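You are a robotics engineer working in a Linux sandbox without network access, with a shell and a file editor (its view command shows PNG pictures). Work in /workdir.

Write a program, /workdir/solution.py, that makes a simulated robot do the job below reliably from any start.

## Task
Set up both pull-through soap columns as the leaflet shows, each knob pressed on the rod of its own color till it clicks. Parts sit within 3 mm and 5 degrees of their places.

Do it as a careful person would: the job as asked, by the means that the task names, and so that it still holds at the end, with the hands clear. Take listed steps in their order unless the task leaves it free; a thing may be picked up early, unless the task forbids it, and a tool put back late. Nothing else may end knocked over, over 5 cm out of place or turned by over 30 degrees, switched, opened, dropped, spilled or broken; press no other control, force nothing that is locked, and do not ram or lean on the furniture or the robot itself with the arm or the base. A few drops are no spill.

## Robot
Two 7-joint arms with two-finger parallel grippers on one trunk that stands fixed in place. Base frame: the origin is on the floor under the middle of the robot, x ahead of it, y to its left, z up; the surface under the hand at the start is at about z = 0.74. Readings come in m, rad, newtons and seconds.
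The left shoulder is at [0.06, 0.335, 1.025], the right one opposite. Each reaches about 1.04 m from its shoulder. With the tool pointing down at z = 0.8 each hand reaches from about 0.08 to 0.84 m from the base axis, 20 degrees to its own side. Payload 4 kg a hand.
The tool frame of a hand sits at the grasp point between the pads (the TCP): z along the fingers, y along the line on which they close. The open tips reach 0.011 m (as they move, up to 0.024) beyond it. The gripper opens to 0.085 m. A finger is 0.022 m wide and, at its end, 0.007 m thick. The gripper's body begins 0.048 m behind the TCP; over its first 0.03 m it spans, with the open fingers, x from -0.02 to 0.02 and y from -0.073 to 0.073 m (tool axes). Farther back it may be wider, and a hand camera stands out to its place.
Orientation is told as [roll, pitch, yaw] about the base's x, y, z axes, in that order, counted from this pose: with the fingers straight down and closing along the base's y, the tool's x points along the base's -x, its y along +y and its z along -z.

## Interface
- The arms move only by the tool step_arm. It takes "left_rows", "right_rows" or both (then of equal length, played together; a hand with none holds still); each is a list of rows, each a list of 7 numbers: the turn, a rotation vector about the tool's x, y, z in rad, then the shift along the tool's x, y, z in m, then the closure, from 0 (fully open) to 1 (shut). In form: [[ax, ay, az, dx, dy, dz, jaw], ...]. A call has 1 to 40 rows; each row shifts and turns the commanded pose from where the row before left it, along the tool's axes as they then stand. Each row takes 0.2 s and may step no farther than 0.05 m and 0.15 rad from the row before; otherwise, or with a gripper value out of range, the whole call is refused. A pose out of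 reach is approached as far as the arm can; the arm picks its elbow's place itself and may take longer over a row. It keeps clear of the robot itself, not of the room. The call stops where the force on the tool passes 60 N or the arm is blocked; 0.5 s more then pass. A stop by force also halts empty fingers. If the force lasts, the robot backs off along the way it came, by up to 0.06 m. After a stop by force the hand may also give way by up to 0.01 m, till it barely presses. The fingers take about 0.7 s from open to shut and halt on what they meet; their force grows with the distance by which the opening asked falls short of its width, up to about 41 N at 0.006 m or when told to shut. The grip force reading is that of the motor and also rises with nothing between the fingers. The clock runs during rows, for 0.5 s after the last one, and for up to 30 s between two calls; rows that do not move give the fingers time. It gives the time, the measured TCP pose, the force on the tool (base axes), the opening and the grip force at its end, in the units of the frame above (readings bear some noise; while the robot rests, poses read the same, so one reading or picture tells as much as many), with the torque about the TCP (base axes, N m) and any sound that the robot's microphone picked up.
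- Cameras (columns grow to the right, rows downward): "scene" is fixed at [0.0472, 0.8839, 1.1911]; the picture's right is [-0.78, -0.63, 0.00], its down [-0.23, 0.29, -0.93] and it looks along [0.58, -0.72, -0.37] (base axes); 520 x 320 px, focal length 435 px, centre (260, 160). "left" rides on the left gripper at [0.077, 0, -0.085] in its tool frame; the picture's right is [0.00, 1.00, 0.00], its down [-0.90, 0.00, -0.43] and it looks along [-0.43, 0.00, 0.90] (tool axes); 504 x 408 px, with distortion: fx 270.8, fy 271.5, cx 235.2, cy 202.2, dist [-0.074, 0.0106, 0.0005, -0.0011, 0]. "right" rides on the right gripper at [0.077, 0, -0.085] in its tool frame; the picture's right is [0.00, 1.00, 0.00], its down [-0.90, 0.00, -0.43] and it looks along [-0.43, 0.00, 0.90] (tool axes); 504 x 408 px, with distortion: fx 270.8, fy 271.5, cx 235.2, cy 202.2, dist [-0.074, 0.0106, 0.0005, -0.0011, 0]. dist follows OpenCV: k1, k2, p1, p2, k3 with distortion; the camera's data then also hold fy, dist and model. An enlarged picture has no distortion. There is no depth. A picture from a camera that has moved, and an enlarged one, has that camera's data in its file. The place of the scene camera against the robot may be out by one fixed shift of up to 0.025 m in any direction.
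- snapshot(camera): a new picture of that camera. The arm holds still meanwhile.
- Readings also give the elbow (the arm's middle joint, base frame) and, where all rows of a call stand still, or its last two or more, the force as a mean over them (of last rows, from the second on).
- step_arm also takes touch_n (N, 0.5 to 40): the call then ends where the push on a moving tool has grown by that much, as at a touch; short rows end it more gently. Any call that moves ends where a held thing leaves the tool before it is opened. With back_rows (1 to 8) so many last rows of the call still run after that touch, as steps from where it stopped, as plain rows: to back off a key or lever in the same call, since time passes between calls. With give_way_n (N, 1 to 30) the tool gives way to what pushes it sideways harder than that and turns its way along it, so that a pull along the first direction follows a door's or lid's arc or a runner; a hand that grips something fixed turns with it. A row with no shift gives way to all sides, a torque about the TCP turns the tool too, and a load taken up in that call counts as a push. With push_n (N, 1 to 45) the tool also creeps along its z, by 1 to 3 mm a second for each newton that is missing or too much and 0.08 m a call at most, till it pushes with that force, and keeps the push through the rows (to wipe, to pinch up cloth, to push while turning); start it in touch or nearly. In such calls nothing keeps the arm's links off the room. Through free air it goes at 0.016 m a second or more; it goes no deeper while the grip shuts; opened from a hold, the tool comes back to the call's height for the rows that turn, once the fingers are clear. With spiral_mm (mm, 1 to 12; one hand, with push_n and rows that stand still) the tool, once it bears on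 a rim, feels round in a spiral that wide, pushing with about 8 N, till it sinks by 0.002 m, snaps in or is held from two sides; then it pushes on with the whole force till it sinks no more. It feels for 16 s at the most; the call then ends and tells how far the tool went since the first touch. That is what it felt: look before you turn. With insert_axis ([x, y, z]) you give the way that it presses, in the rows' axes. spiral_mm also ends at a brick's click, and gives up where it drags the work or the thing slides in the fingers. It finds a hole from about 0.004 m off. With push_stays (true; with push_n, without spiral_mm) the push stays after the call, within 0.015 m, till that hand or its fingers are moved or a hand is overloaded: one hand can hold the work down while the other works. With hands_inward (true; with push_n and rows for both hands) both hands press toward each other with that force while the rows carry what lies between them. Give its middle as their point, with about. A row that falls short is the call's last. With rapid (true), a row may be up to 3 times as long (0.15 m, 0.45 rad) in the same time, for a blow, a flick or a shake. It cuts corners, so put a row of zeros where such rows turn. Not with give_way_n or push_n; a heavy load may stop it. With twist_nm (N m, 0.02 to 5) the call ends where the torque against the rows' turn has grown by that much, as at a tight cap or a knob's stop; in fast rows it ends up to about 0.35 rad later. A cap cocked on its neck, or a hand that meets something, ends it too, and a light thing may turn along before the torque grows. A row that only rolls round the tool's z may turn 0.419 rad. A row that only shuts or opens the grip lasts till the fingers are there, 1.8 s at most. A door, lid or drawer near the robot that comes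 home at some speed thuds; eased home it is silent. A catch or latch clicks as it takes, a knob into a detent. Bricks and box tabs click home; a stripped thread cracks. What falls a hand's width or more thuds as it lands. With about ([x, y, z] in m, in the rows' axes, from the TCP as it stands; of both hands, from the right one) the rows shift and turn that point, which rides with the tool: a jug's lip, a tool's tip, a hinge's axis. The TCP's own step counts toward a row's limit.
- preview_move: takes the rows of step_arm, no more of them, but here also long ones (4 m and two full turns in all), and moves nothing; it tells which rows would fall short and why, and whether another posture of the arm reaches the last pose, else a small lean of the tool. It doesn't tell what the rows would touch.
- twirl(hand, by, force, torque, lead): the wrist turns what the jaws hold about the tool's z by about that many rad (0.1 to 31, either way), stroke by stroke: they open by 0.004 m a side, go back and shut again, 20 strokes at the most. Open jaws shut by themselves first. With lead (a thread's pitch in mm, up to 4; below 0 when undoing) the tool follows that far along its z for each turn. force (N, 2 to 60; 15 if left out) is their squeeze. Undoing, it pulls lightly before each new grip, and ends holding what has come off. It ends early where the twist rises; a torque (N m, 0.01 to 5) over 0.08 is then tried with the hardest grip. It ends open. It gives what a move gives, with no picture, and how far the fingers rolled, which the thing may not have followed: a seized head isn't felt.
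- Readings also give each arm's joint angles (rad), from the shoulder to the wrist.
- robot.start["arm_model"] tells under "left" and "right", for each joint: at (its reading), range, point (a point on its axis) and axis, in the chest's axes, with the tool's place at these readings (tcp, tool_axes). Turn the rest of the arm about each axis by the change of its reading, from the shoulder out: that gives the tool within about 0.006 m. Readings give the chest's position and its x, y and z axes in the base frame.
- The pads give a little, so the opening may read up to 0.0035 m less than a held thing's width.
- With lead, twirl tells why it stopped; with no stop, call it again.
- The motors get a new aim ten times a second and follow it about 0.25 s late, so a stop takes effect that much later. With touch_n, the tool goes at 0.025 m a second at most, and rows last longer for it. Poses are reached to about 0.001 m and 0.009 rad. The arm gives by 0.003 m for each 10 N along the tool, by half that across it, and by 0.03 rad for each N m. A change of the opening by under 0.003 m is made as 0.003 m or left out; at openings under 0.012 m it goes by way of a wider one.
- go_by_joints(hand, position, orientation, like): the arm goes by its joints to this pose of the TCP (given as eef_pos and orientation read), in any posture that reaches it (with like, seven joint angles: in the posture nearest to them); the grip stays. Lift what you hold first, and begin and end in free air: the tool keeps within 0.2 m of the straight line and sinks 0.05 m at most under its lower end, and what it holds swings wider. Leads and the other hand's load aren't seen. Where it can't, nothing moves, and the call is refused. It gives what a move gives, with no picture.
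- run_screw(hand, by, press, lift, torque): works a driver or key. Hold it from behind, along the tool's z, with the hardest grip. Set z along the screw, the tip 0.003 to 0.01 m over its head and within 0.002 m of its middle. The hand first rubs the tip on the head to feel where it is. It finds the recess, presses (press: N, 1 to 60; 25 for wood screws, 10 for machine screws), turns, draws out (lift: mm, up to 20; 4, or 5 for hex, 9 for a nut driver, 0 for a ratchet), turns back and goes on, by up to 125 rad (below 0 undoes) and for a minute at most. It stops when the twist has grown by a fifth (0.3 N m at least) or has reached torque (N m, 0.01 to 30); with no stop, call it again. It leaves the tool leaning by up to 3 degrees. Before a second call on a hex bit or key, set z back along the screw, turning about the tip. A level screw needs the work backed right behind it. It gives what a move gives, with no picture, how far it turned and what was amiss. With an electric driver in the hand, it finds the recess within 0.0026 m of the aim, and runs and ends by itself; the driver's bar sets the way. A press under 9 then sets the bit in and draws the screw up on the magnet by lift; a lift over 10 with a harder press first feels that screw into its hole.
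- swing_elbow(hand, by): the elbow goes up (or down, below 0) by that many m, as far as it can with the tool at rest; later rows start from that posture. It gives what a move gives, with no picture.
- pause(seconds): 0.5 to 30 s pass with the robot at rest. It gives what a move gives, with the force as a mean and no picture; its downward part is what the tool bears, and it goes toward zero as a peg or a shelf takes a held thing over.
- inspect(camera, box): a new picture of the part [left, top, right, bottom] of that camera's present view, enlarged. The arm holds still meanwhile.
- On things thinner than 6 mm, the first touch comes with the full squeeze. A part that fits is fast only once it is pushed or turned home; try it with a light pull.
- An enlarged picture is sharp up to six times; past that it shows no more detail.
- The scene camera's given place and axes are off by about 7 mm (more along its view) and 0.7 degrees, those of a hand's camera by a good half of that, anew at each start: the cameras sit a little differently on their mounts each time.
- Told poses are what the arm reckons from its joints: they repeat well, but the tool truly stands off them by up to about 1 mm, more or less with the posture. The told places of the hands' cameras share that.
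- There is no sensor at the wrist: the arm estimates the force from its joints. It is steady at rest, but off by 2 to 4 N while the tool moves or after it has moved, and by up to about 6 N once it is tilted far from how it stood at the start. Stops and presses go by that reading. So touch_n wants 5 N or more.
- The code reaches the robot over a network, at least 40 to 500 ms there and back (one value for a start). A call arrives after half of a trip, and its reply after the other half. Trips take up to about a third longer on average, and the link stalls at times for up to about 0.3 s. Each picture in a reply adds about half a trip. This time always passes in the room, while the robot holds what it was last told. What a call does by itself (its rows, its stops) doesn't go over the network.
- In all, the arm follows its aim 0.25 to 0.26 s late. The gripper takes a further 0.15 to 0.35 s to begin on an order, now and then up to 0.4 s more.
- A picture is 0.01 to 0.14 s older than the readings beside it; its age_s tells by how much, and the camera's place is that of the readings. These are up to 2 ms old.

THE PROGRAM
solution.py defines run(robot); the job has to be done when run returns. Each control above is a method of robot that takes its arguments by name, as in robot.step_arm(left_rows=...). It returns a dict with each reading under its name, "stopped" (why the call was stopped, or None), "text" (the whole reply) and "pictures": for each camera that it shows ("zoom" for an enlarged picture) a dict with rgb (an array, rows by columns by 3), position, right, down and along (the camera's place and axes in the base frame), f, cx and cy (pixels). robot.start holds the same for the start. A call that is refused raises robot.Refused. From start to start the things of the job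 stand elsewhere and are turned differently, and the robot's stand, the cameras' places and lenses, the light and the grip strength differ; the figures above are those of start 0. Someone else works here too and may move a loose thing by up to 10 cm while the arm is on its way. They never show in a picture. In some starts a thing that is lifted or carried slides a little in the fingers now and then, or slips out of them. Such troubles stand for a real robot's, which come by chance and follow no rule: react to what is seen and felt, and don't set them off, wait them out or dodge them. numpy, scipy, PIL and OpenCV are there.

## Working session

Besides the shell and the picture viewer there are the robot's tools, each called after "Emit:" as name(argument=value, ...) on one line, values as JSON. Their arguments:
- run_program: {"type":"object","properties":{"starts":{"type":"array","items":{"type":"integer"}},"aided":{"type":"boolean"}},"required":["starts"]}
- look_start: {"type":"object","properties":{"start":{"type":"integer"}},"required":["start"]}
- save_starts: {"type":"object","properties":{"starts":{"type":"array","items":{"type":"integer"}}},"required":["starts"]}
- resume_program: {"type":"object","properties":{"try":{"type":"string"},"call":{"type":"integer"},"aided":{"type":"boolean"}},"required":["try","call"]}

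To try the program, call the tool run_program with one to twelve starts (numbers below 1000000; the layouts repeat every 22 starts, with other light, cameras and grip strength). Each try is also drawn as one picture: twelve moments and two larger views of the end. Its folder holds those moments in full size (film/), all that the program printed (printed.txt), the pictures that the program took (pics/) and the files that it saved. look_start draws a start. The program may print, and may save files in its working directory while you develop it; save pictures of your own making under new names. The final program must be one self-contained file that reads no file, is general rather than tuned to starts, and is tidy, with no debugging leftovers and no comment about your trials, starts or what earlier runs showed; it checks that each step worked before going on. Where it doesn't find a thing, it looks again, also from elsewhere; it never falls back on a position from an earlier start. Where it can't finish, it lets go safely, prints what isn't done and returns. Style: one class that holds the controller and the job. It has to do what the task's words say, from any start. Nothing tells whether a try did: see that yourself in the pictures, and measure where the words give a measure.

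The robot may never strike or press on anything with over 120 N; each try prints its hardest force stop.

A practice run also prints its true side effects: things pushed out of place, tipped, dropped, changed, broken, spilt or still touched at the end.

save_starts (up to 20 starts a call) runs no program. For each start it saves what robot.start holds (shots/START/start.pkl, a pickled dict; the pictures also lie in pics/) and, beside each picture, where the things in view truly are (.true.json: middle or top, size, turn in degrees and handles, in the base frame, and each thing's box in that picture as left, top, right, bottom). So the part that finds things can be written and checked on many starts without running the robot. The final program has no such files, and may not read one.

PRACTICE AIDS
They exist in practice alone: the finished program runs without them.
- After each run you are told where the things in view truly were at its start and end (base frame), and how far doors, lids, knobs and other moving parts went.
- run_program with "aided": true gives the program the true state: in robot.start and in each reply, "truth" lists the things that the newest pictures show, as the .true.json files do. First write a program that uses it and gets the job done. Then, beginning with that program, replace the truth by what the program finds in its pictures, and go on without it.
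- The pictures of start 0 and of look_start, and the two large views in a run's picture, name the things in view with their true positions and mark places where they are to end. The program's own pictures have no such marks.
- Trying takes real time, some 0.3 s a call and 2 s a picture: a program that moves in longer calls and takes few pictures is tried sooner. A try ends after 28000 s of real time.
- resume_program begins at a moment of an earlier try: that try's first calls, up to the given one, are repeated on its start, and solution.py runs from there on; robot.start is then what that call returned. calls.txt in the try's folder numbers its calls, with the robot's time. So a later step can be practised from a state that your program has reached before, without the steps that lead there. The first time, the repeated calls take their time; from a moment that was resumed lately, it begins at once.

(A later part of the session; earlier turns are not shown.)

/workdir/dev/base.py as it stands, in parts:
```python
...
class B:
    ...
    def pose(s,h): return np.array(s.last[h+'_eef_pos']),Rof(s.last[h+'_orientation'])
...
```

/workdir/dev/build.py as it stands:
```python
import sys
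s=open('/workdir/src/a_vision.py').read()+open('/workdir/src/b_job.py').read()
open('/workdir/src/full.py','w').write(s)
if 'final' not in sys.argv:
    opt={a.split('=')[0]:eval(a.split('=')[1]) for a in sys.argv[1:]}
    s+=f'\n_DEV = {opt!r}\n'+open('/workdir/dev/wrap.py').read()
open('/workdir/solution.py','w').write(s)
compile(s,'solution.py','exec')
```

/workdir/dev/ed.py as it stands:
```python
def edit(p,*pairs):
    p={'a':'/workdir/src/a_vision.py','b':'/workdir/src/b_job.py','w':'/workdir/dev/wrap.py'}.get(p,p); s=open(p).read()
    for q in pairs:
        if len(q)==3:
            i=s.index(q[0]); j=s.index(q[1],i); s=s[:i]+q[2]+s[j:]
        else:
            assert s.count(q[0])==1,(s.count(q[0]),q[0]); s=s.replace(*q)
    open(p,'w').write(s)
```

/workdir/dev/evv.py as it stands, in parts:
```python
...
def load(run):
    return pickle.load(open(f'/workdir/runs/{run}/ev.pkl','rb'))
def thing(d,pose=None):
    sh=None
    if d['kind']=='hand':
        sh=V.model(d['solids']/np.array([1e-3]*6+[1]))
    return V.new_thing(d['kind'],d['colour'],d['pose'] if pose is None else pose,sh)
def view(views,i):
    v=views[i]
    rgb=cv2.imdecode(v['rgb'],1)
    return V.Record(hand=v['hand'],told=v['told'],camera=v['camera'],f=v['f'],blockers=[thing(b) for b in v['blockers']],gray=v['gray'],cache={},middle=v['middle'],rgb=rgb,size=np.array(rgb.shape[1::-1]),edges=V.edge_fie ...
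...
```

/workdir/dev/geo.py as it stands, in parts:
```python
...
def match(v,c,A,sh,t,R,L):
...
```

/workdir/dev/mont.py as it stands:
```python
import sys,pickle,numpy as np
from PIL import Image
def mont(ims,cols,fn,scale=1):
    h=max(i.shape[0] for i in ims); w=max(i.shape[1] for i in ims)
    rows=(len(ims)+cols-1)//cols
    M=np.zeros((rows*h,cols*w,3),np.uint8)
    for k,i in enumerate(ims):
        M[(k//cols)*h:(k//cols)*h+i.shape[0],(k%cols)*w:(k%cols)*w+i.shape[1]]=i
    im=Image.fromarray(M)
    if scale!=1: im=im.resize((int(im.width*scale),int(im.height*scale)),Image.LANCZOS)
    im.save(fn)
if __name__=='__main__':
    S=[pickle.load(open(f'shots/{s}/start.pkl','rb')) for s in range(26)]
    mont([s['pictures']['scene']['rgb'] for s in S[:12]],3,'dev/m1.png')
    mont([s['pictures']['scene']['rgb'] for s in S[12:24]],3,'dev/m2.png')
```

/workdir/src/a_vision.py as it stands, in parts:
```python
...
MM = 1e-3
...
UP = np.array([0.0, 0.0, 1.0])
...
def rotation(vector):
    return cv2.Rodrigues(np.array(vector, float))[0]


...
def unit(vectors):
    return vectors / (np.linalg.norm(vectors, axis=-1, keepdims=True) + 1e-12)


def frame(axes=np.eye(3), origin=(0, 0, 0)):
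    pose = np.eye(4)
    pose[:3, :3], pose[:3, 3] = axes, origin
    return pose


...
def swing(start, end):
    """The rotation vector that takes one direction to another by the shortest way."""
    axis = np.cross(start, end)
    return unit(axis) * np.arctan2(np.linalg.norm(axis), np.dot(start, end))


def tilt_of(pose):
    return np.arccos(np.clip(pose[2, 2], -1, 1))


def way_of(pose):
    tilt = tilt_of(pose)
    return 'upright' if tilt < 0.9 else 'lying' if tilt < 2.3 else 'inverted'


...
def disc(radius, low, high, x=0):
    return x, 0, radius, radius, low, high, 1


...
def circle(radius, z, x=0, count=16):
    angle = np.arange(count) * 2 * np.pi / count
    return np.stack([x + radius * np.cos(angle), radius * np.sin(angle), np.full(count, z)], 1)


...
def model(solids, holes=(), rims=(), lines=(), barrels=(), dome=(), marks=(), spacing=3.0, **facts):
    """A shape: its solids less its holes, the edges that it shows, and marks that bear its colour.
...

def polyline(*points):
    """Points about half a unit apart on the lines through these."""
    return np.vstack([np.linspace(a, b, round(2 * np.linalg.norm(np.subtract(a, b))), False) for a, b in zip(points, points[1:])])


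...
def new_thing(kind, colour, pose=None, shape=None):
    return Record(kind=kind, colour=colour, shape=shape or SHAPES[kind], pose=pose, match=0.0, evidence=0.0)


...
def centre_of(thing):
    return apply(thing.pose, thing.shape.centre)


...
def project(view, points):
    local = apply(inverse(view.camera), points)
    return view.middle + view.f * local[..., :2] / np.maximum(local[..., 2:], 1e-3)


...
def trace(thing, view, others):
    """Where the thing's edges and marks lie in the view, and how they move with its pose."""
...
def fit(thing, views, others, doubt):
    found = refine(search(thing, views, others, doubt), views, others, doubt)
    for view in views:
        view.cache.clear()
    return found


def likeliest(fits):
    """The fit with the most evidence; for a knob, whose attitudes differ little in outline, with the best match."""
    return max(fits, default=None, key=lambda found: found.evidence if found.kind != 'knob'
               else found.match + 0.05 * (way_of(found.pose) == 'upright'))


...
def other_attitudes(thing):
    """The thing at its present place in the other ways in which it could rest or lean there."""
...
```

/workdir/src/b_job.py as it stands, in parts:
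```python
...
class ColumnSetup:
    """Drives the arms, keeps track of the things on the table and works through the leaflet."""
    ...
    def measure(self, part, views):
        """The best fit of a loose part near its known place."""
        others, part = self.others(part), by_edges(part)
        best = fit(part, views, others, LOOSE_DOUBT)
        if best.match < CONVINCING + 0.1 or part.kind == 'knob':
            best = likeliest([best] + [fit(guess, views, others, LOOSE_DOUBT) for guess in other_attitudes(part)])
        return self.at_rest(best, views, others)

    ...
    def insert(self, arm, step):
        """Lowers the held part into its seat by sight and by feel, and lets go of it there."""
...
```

```bash
cd /workdir && cat dev/wrap.py | head -120; python - <<'E'
import sys
sys.path[:0]=['/workdir/src','/workdir/dev']
import evv,numpy as np, full as V
for run in ('013_start15','013_start16'):
    ev,views=evv.load(run)
    seen=set()
    print(run,len(ev),len(views), list(ev[0].keys()))
    for i,e in enumerate(ev):
        if e['start']['kind']=='knob' and e['start']['colour']=='pink' and tuple(e['views']) not in seen:
            seen.add(tuple(e['views']))
            print(i,e['who'],e['views'],round(e['match'],2),np.round(e['pose'][:3,3],3),int(np.degrees(V.tilt_of(e['pose']))), [int(views[j]['f']) for j in e['views']])
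E
```

```text
# ================= DEV ONLY =================
import pickle as _pk, time as _tm, traceback as _tb, sys as _sys
_D = Record(log=open('log.txt', 'w', buffering=1), ev=[], n=0, t0=_tm.time(), job=None, truth=[], seen={}, depth=0)
def _say(*a): print(f"{_D.job.readings['clock'] if _D.job else 0:6.1f}", *a, file=_D.log)
def _ps(p): return None if p is None else f"{(p[:3,3]*1e3).round(1).tolist()} t{np.degrees(tilt_of(p)):.1f} h{np.degrees(heading_of(p)):.1f}"
class _Proxy:
    def __init__(s, r): s._r = r; s.start = r.start; s.Refused = r.Refused; s.calls = 0
    def __getattr__(s, name):
        def f(**k):
            s.calls += 1
            try: r = getattr(s._r, name)(**k)
            except s._r.Refused as e: _say('REFUSED', name, e); raise
            if r.get('truth'):
                _D.truth = r['truth']
                for t in _D.truth:
                    old = _D.seen.setdefault(t['name'], []); c = np.array([*t['centre'], t.get('tilt', 0) / 1000])
                    if not any(np.linalg.norm(c - o) < 0.004 for o in old) and not any(a.load and a.load.kind in t['name'] for a in (_D.job.arms if _D.job else [])):
                        if _D.job.surveys and _D.job.arms[0].mount is not None: _say('  TRUTH', t['name'], t['centre'], t.get('tilt'))
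                        old.append(c)
            if name == 'inspect': _D.n += 1
            elif name == 'preview_move':
                if 'every row' not in r['text']: _say('  preview', r['text'][:200].replace('\n', ' '))
            else:
                h = 'left' if 'left_rows' in k or k.get('hand') == 'left' else 'right'
                extra = [l for l in r['text'].split('\n') if not l.startswith(('clock', 'left', 'right', 'chest'))]
                _say(f"  #{s.calls} {h[0]} n{len(k.get(h+'_rows', []))}", {a: b for a, b in k.items() if 'rows' not in a} or '', (np.array(r[h+'_eef_pos'])*1e3).round(1).tolist(), 'F', list(map(float,r[h+'_wrist_force'])), 'w', round(r[h+'_width']*1e3, 1), 'j', np.round(r[h+'_joint angles'], 1).tolist()[3:], *extra)
            return r
        return f
_nv = new_view
def new_view(picture, hand, blockers):
    v = _nv(picture, hand, blockers); v.index = _D.n; return v
_fit = fit
def _lite(t): return dict(kind=t.kind, colour=t.colour, pose=t.pose, solids=t.shape.solids if t.kind == 'hand' else None)
_D.views = {}
def fit(thing, views, others, doubt):
    r = _fit(thing, views, others, doubt)
    f = _sys._getframe(1)
    while f.f_code.co_name.startswith('<'): f = f.f_back
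    for v in views: _D.views[v.index] = dict(told=v.told, camera=v.camera, f=v.f, middle=v.middle, gray=v.gray, hand=v.hand, blockers=[_lite(b) for b in v.blockers], rgb=cv2.imencode('.png', v.rgb)[1] if v.index not in _D.views else _D.views[v.index]['rgb'])
    _D.ev.append(dict(who=f.f_code.co_name, clock=_D.job.readings['clock'], start=_lite(thing), pose=r.pose, match=r.match, evidence=r.evidence, views=[v.index for v in views], others=[_lite(o) for o in others], doubt=doubt, truth=[t for t in _D.truth if thing.kind in t['name']]))
    if f.f_code.co_name in ('locate_stand', 'entries', 'confirm', 'calibrate'):
        rel = inverse(_D.job.stand.pose) @ r.pose
        _say(f'  fit[{len(_D.ev)-1}]', f.f_code.co_name, thing.kind, f'm{r.match:.2f}', 'rel', _ps(rel))
    return r
def _wrap(name, after):
    old = getattr(ColumnSetup, name)
    def f(self, *a, **k):
        t = _tm.process_time(); r = old(self, *a, **k); m = after(self, r, *a)
        if m is not None: _say(name, m, f'[{_tm.process_time()-t:.1f}s ev{len(_D.ev)}]')
        return r
    setattr(ColumnSetup, name, f)
_wrap('survey', lambda s, r: ''.join(f"\n   {t.kind} {t.colour} m{t.match:.2f} {_ps(t.pose)}" for t in s.things))
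_wrap('calibrate', lambda s, r, a: f"{a.name} {(a.mount[:3,3]*1e3).round(1)} {(rotation_vector(a.mount[:3,:3])*1e3).round(1)} {_ps(s.stand.pose)}")
def _err(t):
    c = [q for q in _D.truth if t.kind in q['name'] and 'board' not in q['name'] and not (t.kind == 'rod' and 'guide' in q['name'])]
    if not c: return ''
    q = min(c, key=lambda q: np.linalg.norm(centre_of(t) - q['centre']))
    return f" ERR {((centre_of(t) - q['centre']) * 1e3).round().astype(int).tolist()} tilt {q.get('tilt')}"
_wrap('measure', lambda s, r, p, v: f"{p.kind} m{r.match:.2f} {_ps(r.pose)}" + _err(r))
_wrap('find', lambda s, r, p, v, *a: f"{p.kind} m{r.match:.2f} {_ps(r.pose)}" if r else f'{p.kind} NONE')
_wrap('plan', lambda s, r, p, st, _: f"{p.kind} {r.arm.name} cost {r.cost:.2f} lean {np.degrees(tilt_of(r.hold@frame(DOWN))):.0f} open {r.opening*1e3:.0f} roll {roll_of(r.arm,r.pick):.1f}->{roll_of(r.arm,r.place):.1f} {'seat' if r.goal.step else 'spot '+_ps(r.goal.pose)}" if r else 'NONE')
_wrap('measure_load', lambda s, r, a: f"{a.load.kind} m{max(e['match'] for e in _D.ev[-22:] if e['who']=='measure_load' and e['clock']==_D.ev[-1]['clock']):.2f} in tool {_ps(frame(DOWN)@inverse(a.hold))}" + _err(a.load))
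_wrap('confirm', lambda s, r, a, st: f"{st.kind} OK")
_rel = ColumnSetup.release
def _release(self, arm, *a):
    _say('release', arm.load.kind, 'rel', _ps(inverse(self.stand.pose) @ arm.load.pose)); return _rel(self, arm, *a)
ColumnSetup.release = _release
_adv = ColumnSetup.advance
def _advance(self, step):
    _say('=== advance', step.kind, step.colour, step.pocket, f'real {_tm.time()-_D.t0:.0f}')
    try: return _adv(self, step)
    except Exception as e: _say('TROUBLE', repr(e)); raise
ColumnSetup.advance = _advance
import resource as _rs, os as _os
_pt = ColumnSetup.place_things
def _place(self, things, views, keep=False):
    if not keep and self.surveys > 1 and len(things) > 5:
        _pk.dump(dict(things=self.things, table=self.table, steps=self.steps, truth=_D.truth, views=[Record(**{**vars(v), 'edges': None, 'rgb': cv2.imencode('.png', v.rgb)[1]}) for v in views]), open(f'survey{self.surveys}.pkl', 'wb'))
    return _pt(self, things, views, keep)
ColumnSetup.place_things = _place
_mv = ColumnSetup.move
def _move(self, arm, goal, *a):
    # forced drops for practice
    k = next((i for i, st in enumerate(self.steps) if not st.done), -1)
    if arm.load and k in _D.drops and _sys._getframe(1).f_code.co_name == 'insert':
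        _D.cut = _D.drops.pop(k)
    return _mv(self, arm, goal, *a)
ColumnSetup.move = _move
_rows = as_rows
def as_rows(start, poses, jaw):
    rows = _rows(start, poses, jaw)
    if _D.cut is not None:
        at = int(_D.cut * len(rows)); _D.cut = None; rows = rows[:at + 4]
        w = HANDLING[next(a for a in _D.job.arms if a.load).load.kind].width * MM
        for r in rows[at:]: r[6] = 1 - (w + 0.012) / 0.085
        rows += [[0.] * 6 + [rows[-1][6]]] * 3; _say('FORCED DROP')
    return rows
def run(robot):
    _g = np.random.default_rng(int(abs(np.sum(robot.start['right_eef_pos'])) * 1e4) + _DEV.get('seed', 0)); _D.cut = None
    _D.drops = {int(k): _g.uniform(*_DEV.get('when', (0.25, 0.8))) for k in _g.permutation(_DEV.get('among', 11))[:_DEV.get('drops', 0)]}
    try:
        _D.job = ColumnSetup(_Proxy(robot))
        if _DEV.get('steps'): _D.job.steps = _D.job.steps[:_DEV['steps']]
        _D.job.run()
    except Exception: print(_tb.format_exc()[-900:]); _say(_tb.format_exc())
    finally:
        _pk.dump((_D.ev, _D.views), open('ev.pkl', 'wb')); _say(f"END real {_tm.time()-_D.t0:.0f} cpu {_tm.process_time():.0f} rss {_rs.getrusage(0).ru_maxrss//1024}")
013_start15 527 210 ['who', 'clock', 'start', 'pose', 'match', 'evidence', 'views', 'others', 'doubt', 'truth']
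49 likely_fits [20, 17, 22] 0.64 [ 0.688 -0.385  0.741] 3 [452, 452, 242]
179 refresh [80] 0.71 [ 0.683 -0.383  0.747] 16 [242]
184 refresh [82] 0.72 [ 0.682 -0.381  0.748] 12 [242]
214 refresh [108] 0.7 [ 0.687 -0.384  0.742] 12 [242]
226 refresh [118] 0.63 [ 0.685 -0.385  0.744] 8 [242]
268 measure [128] 0.56 [ 0.688 -0.387  0.737] 3 [1344]
286 measure [130] 0.87 [ 0.685 -0.394  0.751] 81 [893]
305 measure_load [131] 0.86 [ 0.419 -0.041  0.759] 1 [937]
306 measure [133] 0.85 [ 0.422 -0.038  0.744] 1 [1335]
324 measure [135] 0.83 [ 0.421 -0.039  0.744] 0 [864]
343 measure_load [137] 0.94 [0.663 0.047 0.903] 2 [893]
346 measure_load [140] 0.95 [0.666 0.047 0.902] 1 [886]
348 measure_load [142] 0.89 [ 0.419 -0.039  0.76 ] 1 [881]
353 place_things [157, 144] 0.61 [ 0.425 -0.048  0.741] 0 [447, 452]
357 measure [168] 0.84 [ 0.424 -0.046  0.736] 5 [1336]
375 measure [170] 0.87 [ 0.422 -0.047  0.744] 0 [862]
394 measure_load [172] 0.94 [0.661 0.055 0.904] 4 [893]
397 measure_load [175] 0.93 [0.659 0.056 0.901] 0 [888]
399 measure_load [177] 0.86 [ 0.419 -0.039  0.76 ] 0 [888]
404 place_things [201, 192, 179] 0.63 [ 0.416 -0.04   0.744] 4 [447, 447, 452]
408 measure [203] 0.86 [ 0.42  -0.039  0.744] 2 [1335]
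426 measure [205] 0.89 [ 0.42  -0.039  0.744] 0 [870]
445 measure_load [207] 0.95 [0.66  0.054 0.903] 1 [893]
448 measure_load [210] 0.96 [0.66  0.056 0.902] 1 [888]
450 measure_load [212] 0.87 [ 0.419 -0.039  0.759] 0 [888]
455 place_things [236, 227, 214] 0.61 [ 0.415 -0.037  0.74 ] 5 [447, 447, 452]
458 at_rest [227, 214, 236] 0.57 [ 0.418 -0.037  0.74 ] 0 [447, 452, 447]
459 measure [238] 0.74 [ 0.424 -0.028  0.724] 10 [1336]
480 place_things [253, 240, 260] 0.44 [ 0.428 -0.013  0.713] 35 [447, 452, 242]
483 likely_fits [253, 240] 0.64 [ 0.415 -0.036  0.738] 10 [447, 452]
487 measure [264] 0.87 [ 0.417 -0.035  0.744] 2 [1336]
505 measure [266] 0.9 [ 0.416 -0.036  0.744] 0 [870]
524 measure_load [268] 0.97 [0.662 0.055 0.902] 2 [893]
526 measure_load [270] 0.89 [ 0.419 -0.039  0.759] 2 [881]
013_start16 692 212 ['who', 'clock', 'start', 'pose', 'match', 'evidence', 'views', 'others', 'doubt', 'truth']
46 likely_fits [25, 17, 29] 0.65 [ 0.543 -0.146  0.745] 18 [399, 452, 399]
47 likely_fits [17, 25, 2] 0.57 [ 0.543 -0.146  0.745] 14 [452, 399, 452]
48 likely_fits [25, 18, 29] 0.65 [ 0.541 -0.145  0.745] 9 [399, 447, 399]
91 refresh [34] 0.69 [ 0.537 -0.144  0.744] 2 [242]
97 refresh [36] 0.7 [ 0.535 -0.148  0.747] 13 [242]
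114 refresh [50] 0.76 [ 0.538 -0.141  0.744] 21 [242]
124 refresh [58] 0.59 [ 0.548 -0.139  0.751] 4 [242]
143 refresh [67] 0.67 [ 0.54  -0.14   0.745] 15 [242]
178 refresh [78] 0.72 [ 0.537 -0.142  0.742] 21 [242]
183 refresh [80] 0.74 [ 0.537 -0.143  0.742] 19 [242]
190 refresh [85] 0.72 [ 0.539 -0.148  0.743] 22 [242]
224 refresh [116] 0.84 [ 0.538 -0.149  0.745] 15 [242]
266 measure [126] 0.64 [ 0.542 -0.145  0.735] 1 [1335]
284 measure [128] 0.89 [ 0.536 -0.154  0.754] 95 [944]
303 measure [130] 0.81 [ 0.535 -0.153  0.756] 97 [1335]
322 measure [132] 0.86 [ 0.542 -0.136  0.751] 81 [980]
341 measure [134] 0.89 [ 0.544 -0.136  0.751] 80 [1340]
360 measure [136] 0.82 [ 0.543 -0.135  0.751] 80 [1338]
379 measure [138] 0.85 [ 0.542 -0.135  0.751] 81 [980]
402 place_things [162, 153, 154] 0.77 [ 0.542 -0.136  0.752] 82 [447, 447, 242]
406 measure [164] 0.58 [ 0.544 -0.135  0.751] 81 [1350]
425 measure [166] 0.91 [ 0.536 -0.153  0.754] 95 [930]
444 measure [168] 0.81 [ 0.536 -0.153  0.756] 97 [1336]
463 measure [170] 0.84 [ 0.542 -0.136  0.752] 81 [979]
482 measure_load [171] 0.86 [0.467 0.007 0.773] 91 [925]
483 measure [173] 0.8 [0.471 0.009 0.751] 80 [1341]
502 measure [175] 0.91 [0.47  0.009 0.752] 82 [869]
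521 measure_load [176] 0.86 [ 0.46  -0.001  0.76 ] 2 [937]
522 measure [178] 0.86 [0.46  0.002 0.736] 7 [1335]
543 place_things [193, 180, 194] 0.71 [ 0.46  -0.     0.737] 9 [447, 452, 242]
547 measure [204] 0.83 [0.461 0.001 0.737] 5 [1335]
565 measure [206] 0.88 [0.46  0.    0.744] 0 [864]
584 measure_load [208] 0.97 [0.603 0.019 0.902] 2 [900]
587 measure_load [211] 0.97 [0.604 0.02  0.903] 1 [887]
589 measure_load [213] 0.86 [0.458 0.001 0.759] 3 [894]
594 place_things [228, 215, 235] 0.79 [ 0.46  -0.     0.742] 3 [447, 452, 242]
598 measure [239] 0.83 [0.461 0.002 0.736] 7 [1338]
616 measure [241] 0.89 [0.459 0.001 0.744] 1 [870]
635 measure_load [243] 0.95 [0.604 0.019 0.902] 1 [900]
638 measure_load [246] 0.97 [0.604 0.02  0.903] 1 [893]
640 measure_load [248] 0.86 [0.458 0.001 0.759] 2 [894]
645 place_things [263, 250, 252] 0.83 [0.46  0.    0.744] 1 [447, 452, 242]
649 measure [274] 0.85 [0.46  0.    0.744] 1 [1350]
667 measure [276] 0.89 [0.459 0.    0.744] 1 [864]
686 measure_load [278] 0.97 [0.602 0.019 0.903] 2 [900]
689 measure_load [281] 0.96 [0.604 0.019 0.904] 1 [887]
691 measure_load [283] 0.85 [0.46  0.001 0.76 ] 1 [887]
```

```bash
cd /workdir && cat > dev/k1.py <<'E'
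import sys
sys.path[:0]=['/workdir/src','/workdir/dev']
import evv,numpy as np, full as V, cv2
from mont import mont
def crop(run,i,n=260,k=0):
    ev,views=C.setdefault(run,None) or C.__setitem__(run,evv.load(run)) or C[run]
    e=ev[i]; vw=evv.view(views,e['views'][k]); t=evv.thing(e['start'],e['pose'])
    c=V.centre_of(t); u=V.project(vw,c[None])[0]; d=np.linalg.norm(c-vw.camera[:3,3]); h=0.024*vw.f/d
    M=np.array([[2*h/n,0,u[0]-h],[0,2*h/n,u[1]-h]])
    im=cv2.warpAffine(vw.rgb,M,(n,n),flags=cv2.INTER_CUBIC|cv2.WARP_INVERSE_MAP)
    cv2.putText(im,f"{run[-2:]} {i}",(4,16),0,0.5,(255,255,0),1)
    return im
C={}
if __name__=='__main__':
    ims=[]
    for a in sys.argv[1:]:
        r,l=a.split(':')
        ims+=[crop(r,int(i)) for i in l.split(',')]
    mont(ims,5,'/workdir/dev/m.png',1)
E
python - <<'E'
import sys
sys.path[:0]=['/workdir/src','/workdir/dev']
import evv,numpy as np, full as V
for run in ('013_start3','013_start6'):
    ev,views=evv.load(run)
    seen=set()
    for i,e in enumerate(ev):
        if e['start']['kind']=='knob' and e['who'] in('measure','measure_load') and tuple(e['views']) not in seen:
            seen.add(tuple(e['views']))
            print(run,i,e['who'],e['start']['colour'],round(e['match'],2))
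E
python dev/k1.py 013_start15:268,286,305,306,324,343,357 013_start16:266,284,303,322,341,482,483,502,522,565
```

```text
013_start3 226 measure teal 0.8
013_start3 244 measure teal 0.81
013_start3 263 measure_load teal 0.97
013_start3 267 measure pink 0.89
013_start3 285 measure pink 0.88
013_start3 304 measure_load pink 0.93
013_start6 190 measure teal 0.82
013_start6 208 measure teal 0.75
013_start6 227 measure_load teal 0.91
013_start6 231 measure pink 0.85
013_start6 249 measure pink 0.9
013_start6 268 measure_load pink 0.88
013_start6 270 measure_load pink 0.87
```

View /workdir/dev/m.png

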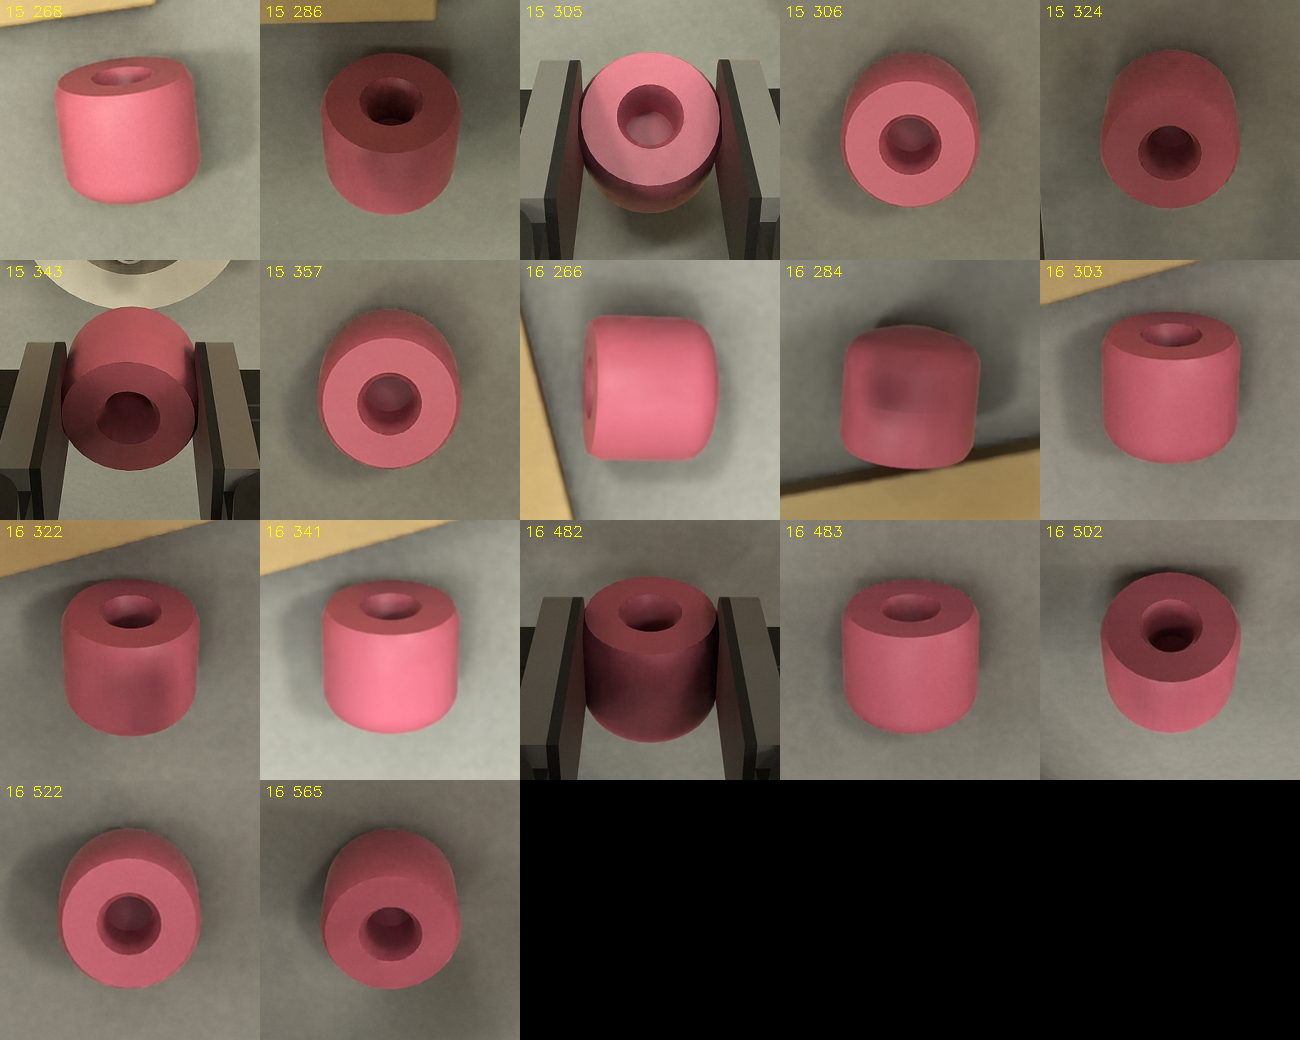

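```bash
cd /workdir && cat > dev/k2.py <<'E'
import sys,glob,os,pickle
sys.path[:0]=['/workdir/src','/workdir/dev']
import evv,numpy as np, full as V
out=[]
for p in sorted(glob.glob('runs/01[0-9]_*/ev.pkl')):
    run=p.split('/')[1]
    try: ev,views=evv.load(run)
    except Exception as x: print(run,'bad'); continue
    seen=set()
    for i,e in enumerate(ev):
        if e['start']['kind']=='knob' and e['who'] in('measure','measure_load','confirm') and tuple(e['views']) not in seen:
            seen.add(tuple(e['views']))
            tr=[t for t in e.get('truth',[]) if e['start']['colour'] is None or e['start']['colour'] in t['name']]
            tr=sorted(tr,key=lambda t:np.linalg.norm(np.array(t['centre'])-e['pose'][:3,3]))[:1]
            out.append(dict(run=run,i=i,e=e,views={j:views[j] for j in e['views']},truth=tr[0] if tr else None))
pickle.dump(out,open('/tmp/knobs.pkl','wb'))
print(len(out)); import collections
print(collections.Counter((o['e']['who'],o['truth'] and o['truth'].get('tilt')) for o in out))
print([o['truth'] for o in out if o['truth'] and o['truth'].get('tilt',0)>50][:1])
print([o['truth'] for o in out if o['truth'] and o['truth'].get('tilt',0)>150][:1])
print([o['truth'] for o in out if o['truth'] and o['truth'].get('tilt',0)<5][:1])
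E
python dev/k2.py; python dev/k1.py 013_start3:226,244,263,267,285,304 013_start6:190,208,227,231
```

```text
128
Counter({('measure', 0): 35, ('confirm', 0): 18, ('measure', 180): 16, ('measure', 98): 15, ('measure_load', 179): 9, ('measure_load', 178): 8, ('measure_load', 0): 6, ('measure_load', 1): 5, ('measure_load', 5): 2, ('measure_load', 9): 2, ('measure', 22): 2, ('measure_load', 176): 2, ('measure_load', 180): 2, ('measure_load', 3): 1, ('measure_load', 2): 1, ('measure_load', 6): 1, ('measure_load', 91): 1, ('measure_load', 177): 1, ('measure_load', 4): 1})
[{'name': 'pink knob', 'centre': [0.687, -0.386, 0.752], 'size': [0.025, 0.025, 0.022], 'yaw': -22.0, 'tilt': 98, 'foot_top_z': [0.733, 0.771]}]
[{'name': 'pink knob', 'centre': [0.419, -0.041, 0.769], 'size': [0.025, 0.025, 0.022], 'yaw': -60.0, 'tilt': 176, 'foot_top_z': [0.756, 0.781]}]
[{'name': 'teal knob', 'centre': [0.478, -0.171, 0.757], 'size': [0.025, 0.025, 0.022], 'yaw': -129.0, 'tilt': 0, 'foot_top_z': [0.746, 0.768]}]
```

View /workdir/dev/m.png

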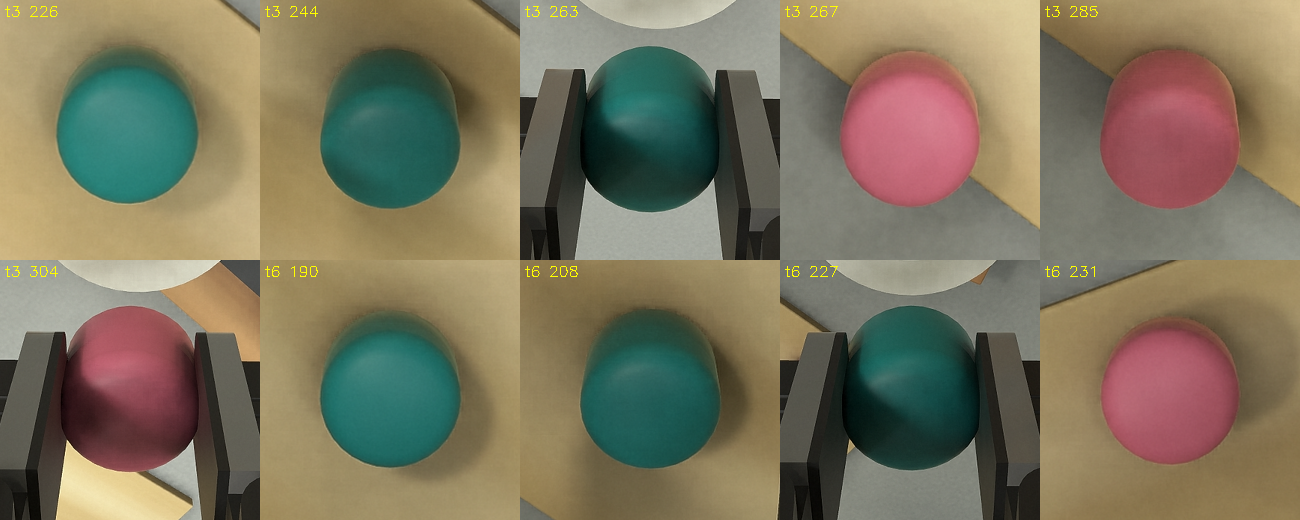

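```bash
cd /workdir && cat > dev/k3.py <<'E'
import sys,pickle
sys.path[:0]=['/workdir/src','/workdir/dev']
import evv,numpy as np, full as V, cv2
from mont import mont
K=pickle.load(open('/tmp/knobs.pkl','rb'))
def knob(face=11.6,hole=5.5,prof=None,zf=0):
    prof=prof or [(face, 0), (12.5, 2), (12.5, 16.6), (11.8, 18.4), (10.1, 20), (5.5, 21.5), (0, 22)]
    return V.model([V.disc(face, 0, 2), V.disc(12.5, 2, 17.3), V.disc(9.5, 17.3, 21)], holes=[V.disc(hole, -1, 3)],
                  rims=[(0, face, 0), (0, hole, 0)], spacing=1,
                  dome=V.polyline(*prof),
                  marks=np.vstack([V.circle(8.5, 4, count=10), V.circle(8.5, 15, count=10)]), level=14, is_round=True)
def true_fit(o,sh):
    vw=evv.view(o['views'],o['e']['views'][0]); others=[evv.thing(t) for t in o['e']['others']]
    tl=np.radians(o['truth']['tilt']); best=None
    for h in ([0] if abs(np.sin(tl))<0.1 else np.radians(range(0,360,30))):
        ax=V.rotation(V.UP*h)@V.rotation([0,tl,0])
        t=V.new_thing('knob',None,V.frame(ax,np.array(o['truth']['centre'])-ax@sh.centre),sh)
        f=V.fit(t,[vw],others,(0.002,0.001,0.1,0.1))
        if best is None or f.evidence>best.evidence: best=f
    return best,vw,others
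def pic(f,vw,others,n=320):
    c=V.centre_of(f); u=V.project(vw,c[None])[0]; d=np.linalg.norm(c-vw.camera[:3,3]); h=0.018*vw.f/d
    M=np.array([[2*h/n,0,u[0]-h],[0,2*h/n,u[1]-h]])
    im=cv2.warpAffine(vw.rgb,M,(n,n),flags=cv2.INTER_CUBIC|cv2.WARP_INVERSE_MAP)
    p=V.trace(f,vw,others)
    if p:
        for q in (p.pixels[:p.count]-(u-h))*n/2/h: cv2.circle(im,(int(q[0]*16),int(q[1]*16)),14,(0,255,0),-1,cv2.LINE_AA,4)
    cv2.putText(im,f"{f.match:.2f} t{np.degrees(V.tilt_of(f.pose)):.0f}",(4,16),0,0.5,(255,255,0),1)
    return im
if __name__=='__main__':
    inv=[o for o in K if o['truth'] and o['truth']['tilt']==180 and o['e']['who']=='measure'][:6]
    for face,hole in [(11.6,5.5),(11.6,5.3),(11.6,5.7),(11.4,5.5),(11.8,5.5),(12,5.5)]:
        print(face,hole,np.round([true_fit(o,knob(face,hole))[0].match for o in inv],2))
    ly=[o for o in K if o['truth'] and o['truth']['tilt']==98]
    sh=knob()
    mont([pic(*true_fit(o,sh)) for o in inv[:2]+ly[:6]],4,'/workdir/dev/m.png',1)
E
OMP_NUM_THREADS=1 python dev/k3.py
```

```text
11.6 5.5 [0.92 0.73 0.92 0.83 0.93 0.83]
11.6 5.3 [0.91 0.71 0.91 0.81 0.92 0.81]
11.6 5.7 [0.92 0.73 0.9  0.83 0.93 0.84]
11.4 5.5 [0.91 0.73 0.92 0.84 0.92 0.83]
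11.8 5.5 [0.92 0.72 0.91 0.82 0.92 0.82]
12 5.5 [0.89 0.71 0.89 0.78 0.89 0.79]
```

View /workdir/dev/m.png

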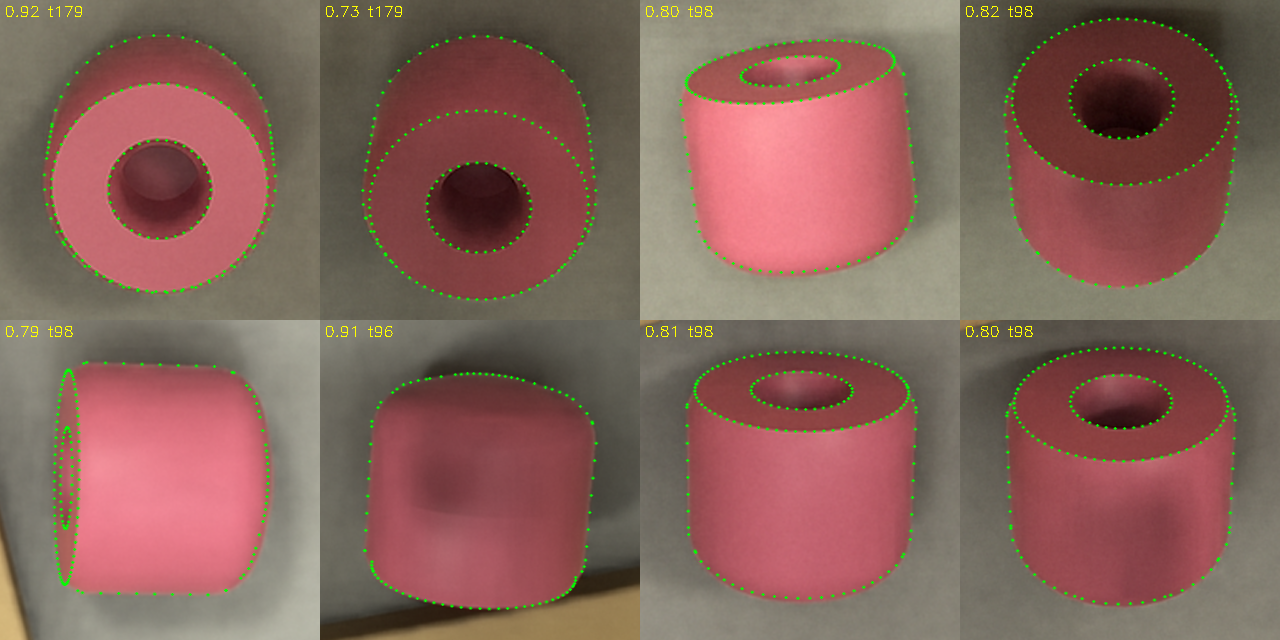

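```bash
cd /workdir && cp -r src dev/src_v3 && python - <<'E'
import sys; sys.path.insert(0,'dev')
from ed import edit
edit('a',
("""    'knob': model([disc(11.6, 0, 2), disc(12.5, 2, 17.3), disc(9.5, 17.3, 21)], holes=[disc(6, -1, 3)],
                  rims=[(0, 11.6, 0), (0, 6, 0)], spacing=2,
                  dome=polyline((11.6, 0), (12.5, 2), (12.5, 16.6), (11.8, 18.4), (10.1, 20), (5.5, 21.5), (0, 22)),
""","""    'knob': model([disc(11.6, 0, 2), disc(12.5, 2, 17.3), disc(9.5, 17.3, 21)], holes=[disc(5.5, -1, 3)],
                  rims=[(0, 5.5, 0)], spacing=1.4,
                  dome=polyline((0, 0), (11.6, 0), (12.5, 2), (12.5, 16.8), (11.8, 18.6), (10.1, 20.2), (5.5, 21.8), (0, 22.3)),
"""),
("    if len(shape.dome):\n        outward","\n\n# ---------------------------------------------------------------- pictures",
'''    if len(shape.dome):
        limb = limb_of(shape, eye)
        points, tangents = np.vstack([points, limb]), np.vstack([tangents, unit(np.roll(limb, 1, 0) - np.roll(limb, -1, 0))])
    return points, tangents


def limb_of(shape, eye, count=56):
    """Evenly spaced points on the silhouette of a convex, round body."""
    skin = (circle(1, 0, count=48)[:, None] * shape.dome[:, :1] + UP * shape.dome[:, 1:]).reshape(-1, 3)
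    local = (skin - eye) @ rotation(swing(UP, unit(shape.centre - eye) + 1e-9))
    flat = (local[:, :2] / np.maximum(local[:, 2:], MM)).astype(np.float32)
    ring = cv2.convexHull(flat, returnPoints=False)[:, 0]
    ring = np.r_[ring, ring[0]]
    length = np.r_[0, np.cumsum(np.linalg.norm(np.diff(flat[ring], axis=0), axis=1))]
    return np.stack([np.interp(np.arange(count) / count * length[-1], length, column) for column in skin[ring].T], 1)
'''),
('''    """The fit with the most evidence; for a knob, whose attitudes differ little in outline, with the best match."""
    return max(fits, default=None, key=lambda found: found.evidence if found.kind != 'knob'
               else found.match + 0.05 * (way_of(found.pose) == 'upright'))
''','''    return max(fits, default=None, key=lambda found: found.evidence)
'''),
("'lying': 98 if kind == 'rod' else 91","'lying': 98 if kind in ('rod', 'knob') else 91"),
("bounds=[(-0.4, 0.4)] * 2 + [(None, None)]).x","bounds=[np.array([-0.4, 0.4]) * (np.ptp(floor) > 0)] * 2 + [(None, None)]).x"),
)
E
python - <<'E'
import re
s=open('/workdir/src/a_vision.py').read()
i=s.index('def polyline'); print(s[i:i+330])
E
python dev/build.py >/dev/null; cat > dev/k4.py <<'E'
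import sys,pickle,time
sys.path[:0]=['/workdir/src','/workdir/dev']
import evv,numpy as np, full as V, cv2
K=pickle.load(open('/tmp/knobs.pkl','rb'))
job=V.ColumnSetup.__new__(V.ColumnSetup)
t0=time.time();bad=0;n=0
for o in K:
    if o['e']['who']!='measure' or not o['truth']: continue
    vw=evv.view(o['views'],o['e']['views'][0]); others=[evv.thing(t) for t in o['e']['others']]
    job.others=lambda p=None:others
    part=evv.thing(o['e']['start'])
    f=job.measure(part,[vw]); tl=np.degrees(V.tilt_of(f.pose)); err=(V.centre_of(f)-o['truth']['centre'])*1e3
    ok=abs(tl-o['truth']['tilt'])<8 and np.abs(err).max()<2.5; n+=1; bad+=not ok
    if not ok or o['truth']['tilt']==98: print(o['run'],o['i'],o['truth']['tilt'],f"{tl:.0f} m{f.match:.2f} ev{f.evidence:.0f}",err.round(1),'dir',np.degrees(np.arctan2(*f.pose[1::-1,2])).round(),'' if ok else 'BAD')
print(bad,n,time.time()-t0)
E
OMP_NUM_THREADS=1 python dev/k4.py
```

```text
def polyline(*points):
    """Points about half a unit apart on the lines through these."""
    return np.vstack([np.linspace(a, b, round(2 * np.linalg.norm(np.subtract(a, b))), False) for a, b in zip(points, points[1:])])


# level: the height of the edges by which a thing is first found. is_round: a turn about its axis is no c
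013_start15 268 98 99 m0.84 ev44 [0.3 0.1 1.9] dir -102.0 
013_start15 286 98 98 m0.84 ev43 [-0.4 -0.8  0.2] dir -102.0 
013_start16 266 98 98 m0.85 ev45 [ 0.9 -0.5  2. ] dir 67.0 
013_start16 284 98 97 m0.93 ev36 [ 1.3 -0.2  1.2] dir 68.0 
013_start16 303 98 98 m0.84 ev44 [0.5 0.3 1.7] dir 67.0 
013_start16 322 98 98 m0.84 ev44 [0.2 0.6 1. ] dir 67.0 
013_start16 341 98 98 m0.89 ev48 [ 1.7 -0.4  1.5] dir 68.0 
013_start16 360 98 98 m0.83 ev43 [0.4 0.6 1.5] dir 68.0 
013_start16 379 98 98 m0.85 ev44 [0.  0.6 1. ] dir 67.0 
013_start16 406 98 96 m0.93 ev35 [1.1 0.2 1.2] dir 68.0 
013_start16 425 98 97 m0.94 ev36 [1.4 0.1 0.8] dir 68.0 
013_start16 444 98 98 m0.84 ev44 [0.5 0.6 2. ] dir 68.0 
013_start16 463 98 98 m0.85 ev44 [0.3 0.4 1.2] dir 67.0 
013_start16 483 98 98 m0.83 ev43 [-0.  -0.1  1.7] dir 41.0 
013_start16 502 98 98 m0.86 ev45 [0.  0.3 0.4] dir 41.0 
0 68 84.86370992660522
```

```bash
cd /workdir && python - <<'E'
import sys; sys.path.insert(0,'dev')
from ed import edit
edit('a',("def polyline(","# level: the height",""),
("dome=polyline((0, 0), (11.6, 0), (12.5, 2), (12.5, 16.8), (11.8, 18.6), (10.1, 20.2), (5.5, 21.8), (0, 22.3)),","dome=[(11.6, 0), (12.5, 2), (12.5, 16.8), (11.8, 18.6), (10.1, 20.2), (5.5, 21.8), (0, 22.3)],"))
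E
python dev/build.py >/dev/null; cat > dev/k5.py <<'E'
import sys,pickle,time
sys.path[:0]=['/workdir/src','/workdir/dev']
import evv,numpy as np, full as V, cv2
K=pickle.load(open('/tmp/knobs.pkl','rb'))
job=V.ColumnSetup.__new__(V.ColumnSetup)
t0=time.time();M={}
for o in K:
    e=o['e']
    if not o['truth']: continue
    vw=evv.view(o['views'],e['views'][0]); others=[evv.thing(t) for t in e['others']]
    part=evv.thing(e['start'])
    if e['who']=='measure':
        fits=[V.fit(g,[vw],others,V.LOOSE_DOUBT) for g in [part]+V.other_attitudes(part)]
        b=V.likeliest(fits); r=V.likeliest([f for f in fits if f.pose[:3,2]@b.pose[:3,2]<0.7])
        M.setdefault(o['truth']['tilt'],[]).append((round(b.evidence-r.evidence),int(np.degrees(V.tilt_of(b.pose))),int(np.degrees(V.tilt_of(r.pose)))))
    elif o['truth']['tilt']<100:
        f=V.fit(part,[vw],others,e['doubt'])
        M.setdefault(e['who'],[]).append((round(e['match'],2),round(f.match,2),*np.round((f.pose-e['pose'])[:3,3]*1e3,1).tolist(),round(np.degrees(np.arccos(min(1,f.pose[:3,2]@e['pose'][:3,2]))),1)))
for k,v in M.items(): print(k,' '.join(str(tuple(map(float,x))).replace('.0,',',').replace('.0)',')').replace(' ','') for x in v))
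print(time.time()-t0)
E
OMP_NUM_THREADS=1 python dev/k5.py
```

```text
0 (6,2,63) (7,1,179) (8,0,178) (7,0,177) (7,1,178) (7,0,178) (7,2,178) (8,1,179) (7,0,179) (7,1,178) (8,2,57) (7,2,179) (8,3,176) (7,2,178) (8,0,179) (7,2,178) (9,3,178) (7,0,178) (11,0,175) (14,1,88) (8,2,177) (9,2,177) (9,0,179) (8,2,174) (7,4,178) (8,0,179) (7,2,179) (3,9,178) (6,2,177) (8,1,179) (7,0,179) (10,2,178) (8,3,177) (7,0,179) (9,0,179)
measure_load (0.94,0.94,-1.6,1.8,3,1.7) (0.91,0.92,-1.5,-1.8,2.7,1) (0.92,0.93,-1.6,-1.7,2.7,1.1) (0.82,0.84,0.3,-0.4,-0.5,2.1) (0.7,0.71,0.1,-0.3,-0.7,1.7) (0.92,0.92,0.3,-0.4,-0.4,2.1) (0.78,0.76,0.1,-0.3,-0.4,0.6) (0.94,0.96,0.2,-0.4,-0.4,1.9) (0.9,0.89,0.3,-0.4,-0.5,2.5) (0.92,0.92,0,-0.4,-0.4,1.4) (0.87,0.9,0.3,-0.3,-0.2,3.1) (0.85,0.88,-0.1,-0,-0.3,2.1) (0.86,0.9,0.3,0.6,-0.7,1.9) (0.93,0.95,0.1,-0.4,-0.6,0.7) (0.84,0.89,0.3,-0.1,-0.5,0.5) (0.97,0.95,0.3,-0.3,-0.3,1.9) (0.93,0.92,0.2,-0.3,-0.6,0.2) (0.91,0.94,0.3,-0.4,-0.6,1.6) (0.88,0.87,-0,-0.2,-0.3,1.2) (0.87,0.87,-0.1,-0.3,-0.6,0.2)
confirm (0.87,0.91,-0.9,1.4,1,4.2) (0.74,0.91,-1.4,-1.7,2.4,0.5) (0.85,0.93,-0.8,-0.9,0.4,4.3) (0.85,0.87,0.1,-0.2,-0.4,0.7) (0.75,0.74,0.2,-0.2,-0.2,1.1) (0.86,0.85,0.2,-0.2,-0.3,1.1) (0.77,0.77,0.1,-0.3,-0.3,1.2) (0.9,0.92,0.1,-0.2,-0.3,1.1) (0.88,0.9,0.1,-0.2,-0.4,0.9) (0.83,0.86,0.1,-0.2,-0.3,0.9) (0.9,0.92,0.2,-0.2,-0.4,0.8) (0.94,0.93,0.3,-0.1,-0.3,1.7) (0.87,0.88,0.1,-0.2,-0.3,1.2) (0.81,0.84,0.2,-0.1,-0.4,0.7) (0.9,0.95,0.2,-0.2,-0.3,0.8) (0.91,0.92,0.1,-0.2,-0.4,0.2) (0.9,0.93,0.2,-0.2,-0.3,1.1) (0.84,0.86,-0,-0.1,-0.3,0.4)
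22 (8,21,158) (8,19,166)
98 (14,98,80) (11,98,80) (9,95,92) (8,96,95) (13,98,81) (12,98,81) (14,98,80) (13,98,81) (12,98,82) (7,96,87) (1,96,95) (14,98,81) (13,97,82) (13,98,81) (10,97,81)
180 (15,179,2) (14,179,1) (17,179,2) (15,179,0) (14,179,3) (14,179,0) (15,179,39) (16,179,5) (15,179,0) (16,179,6) (16,179,2) (12,179,1) (16,179,2) (12,179,0) (16,179,1) (13,179,0)
68.7540602684021
```

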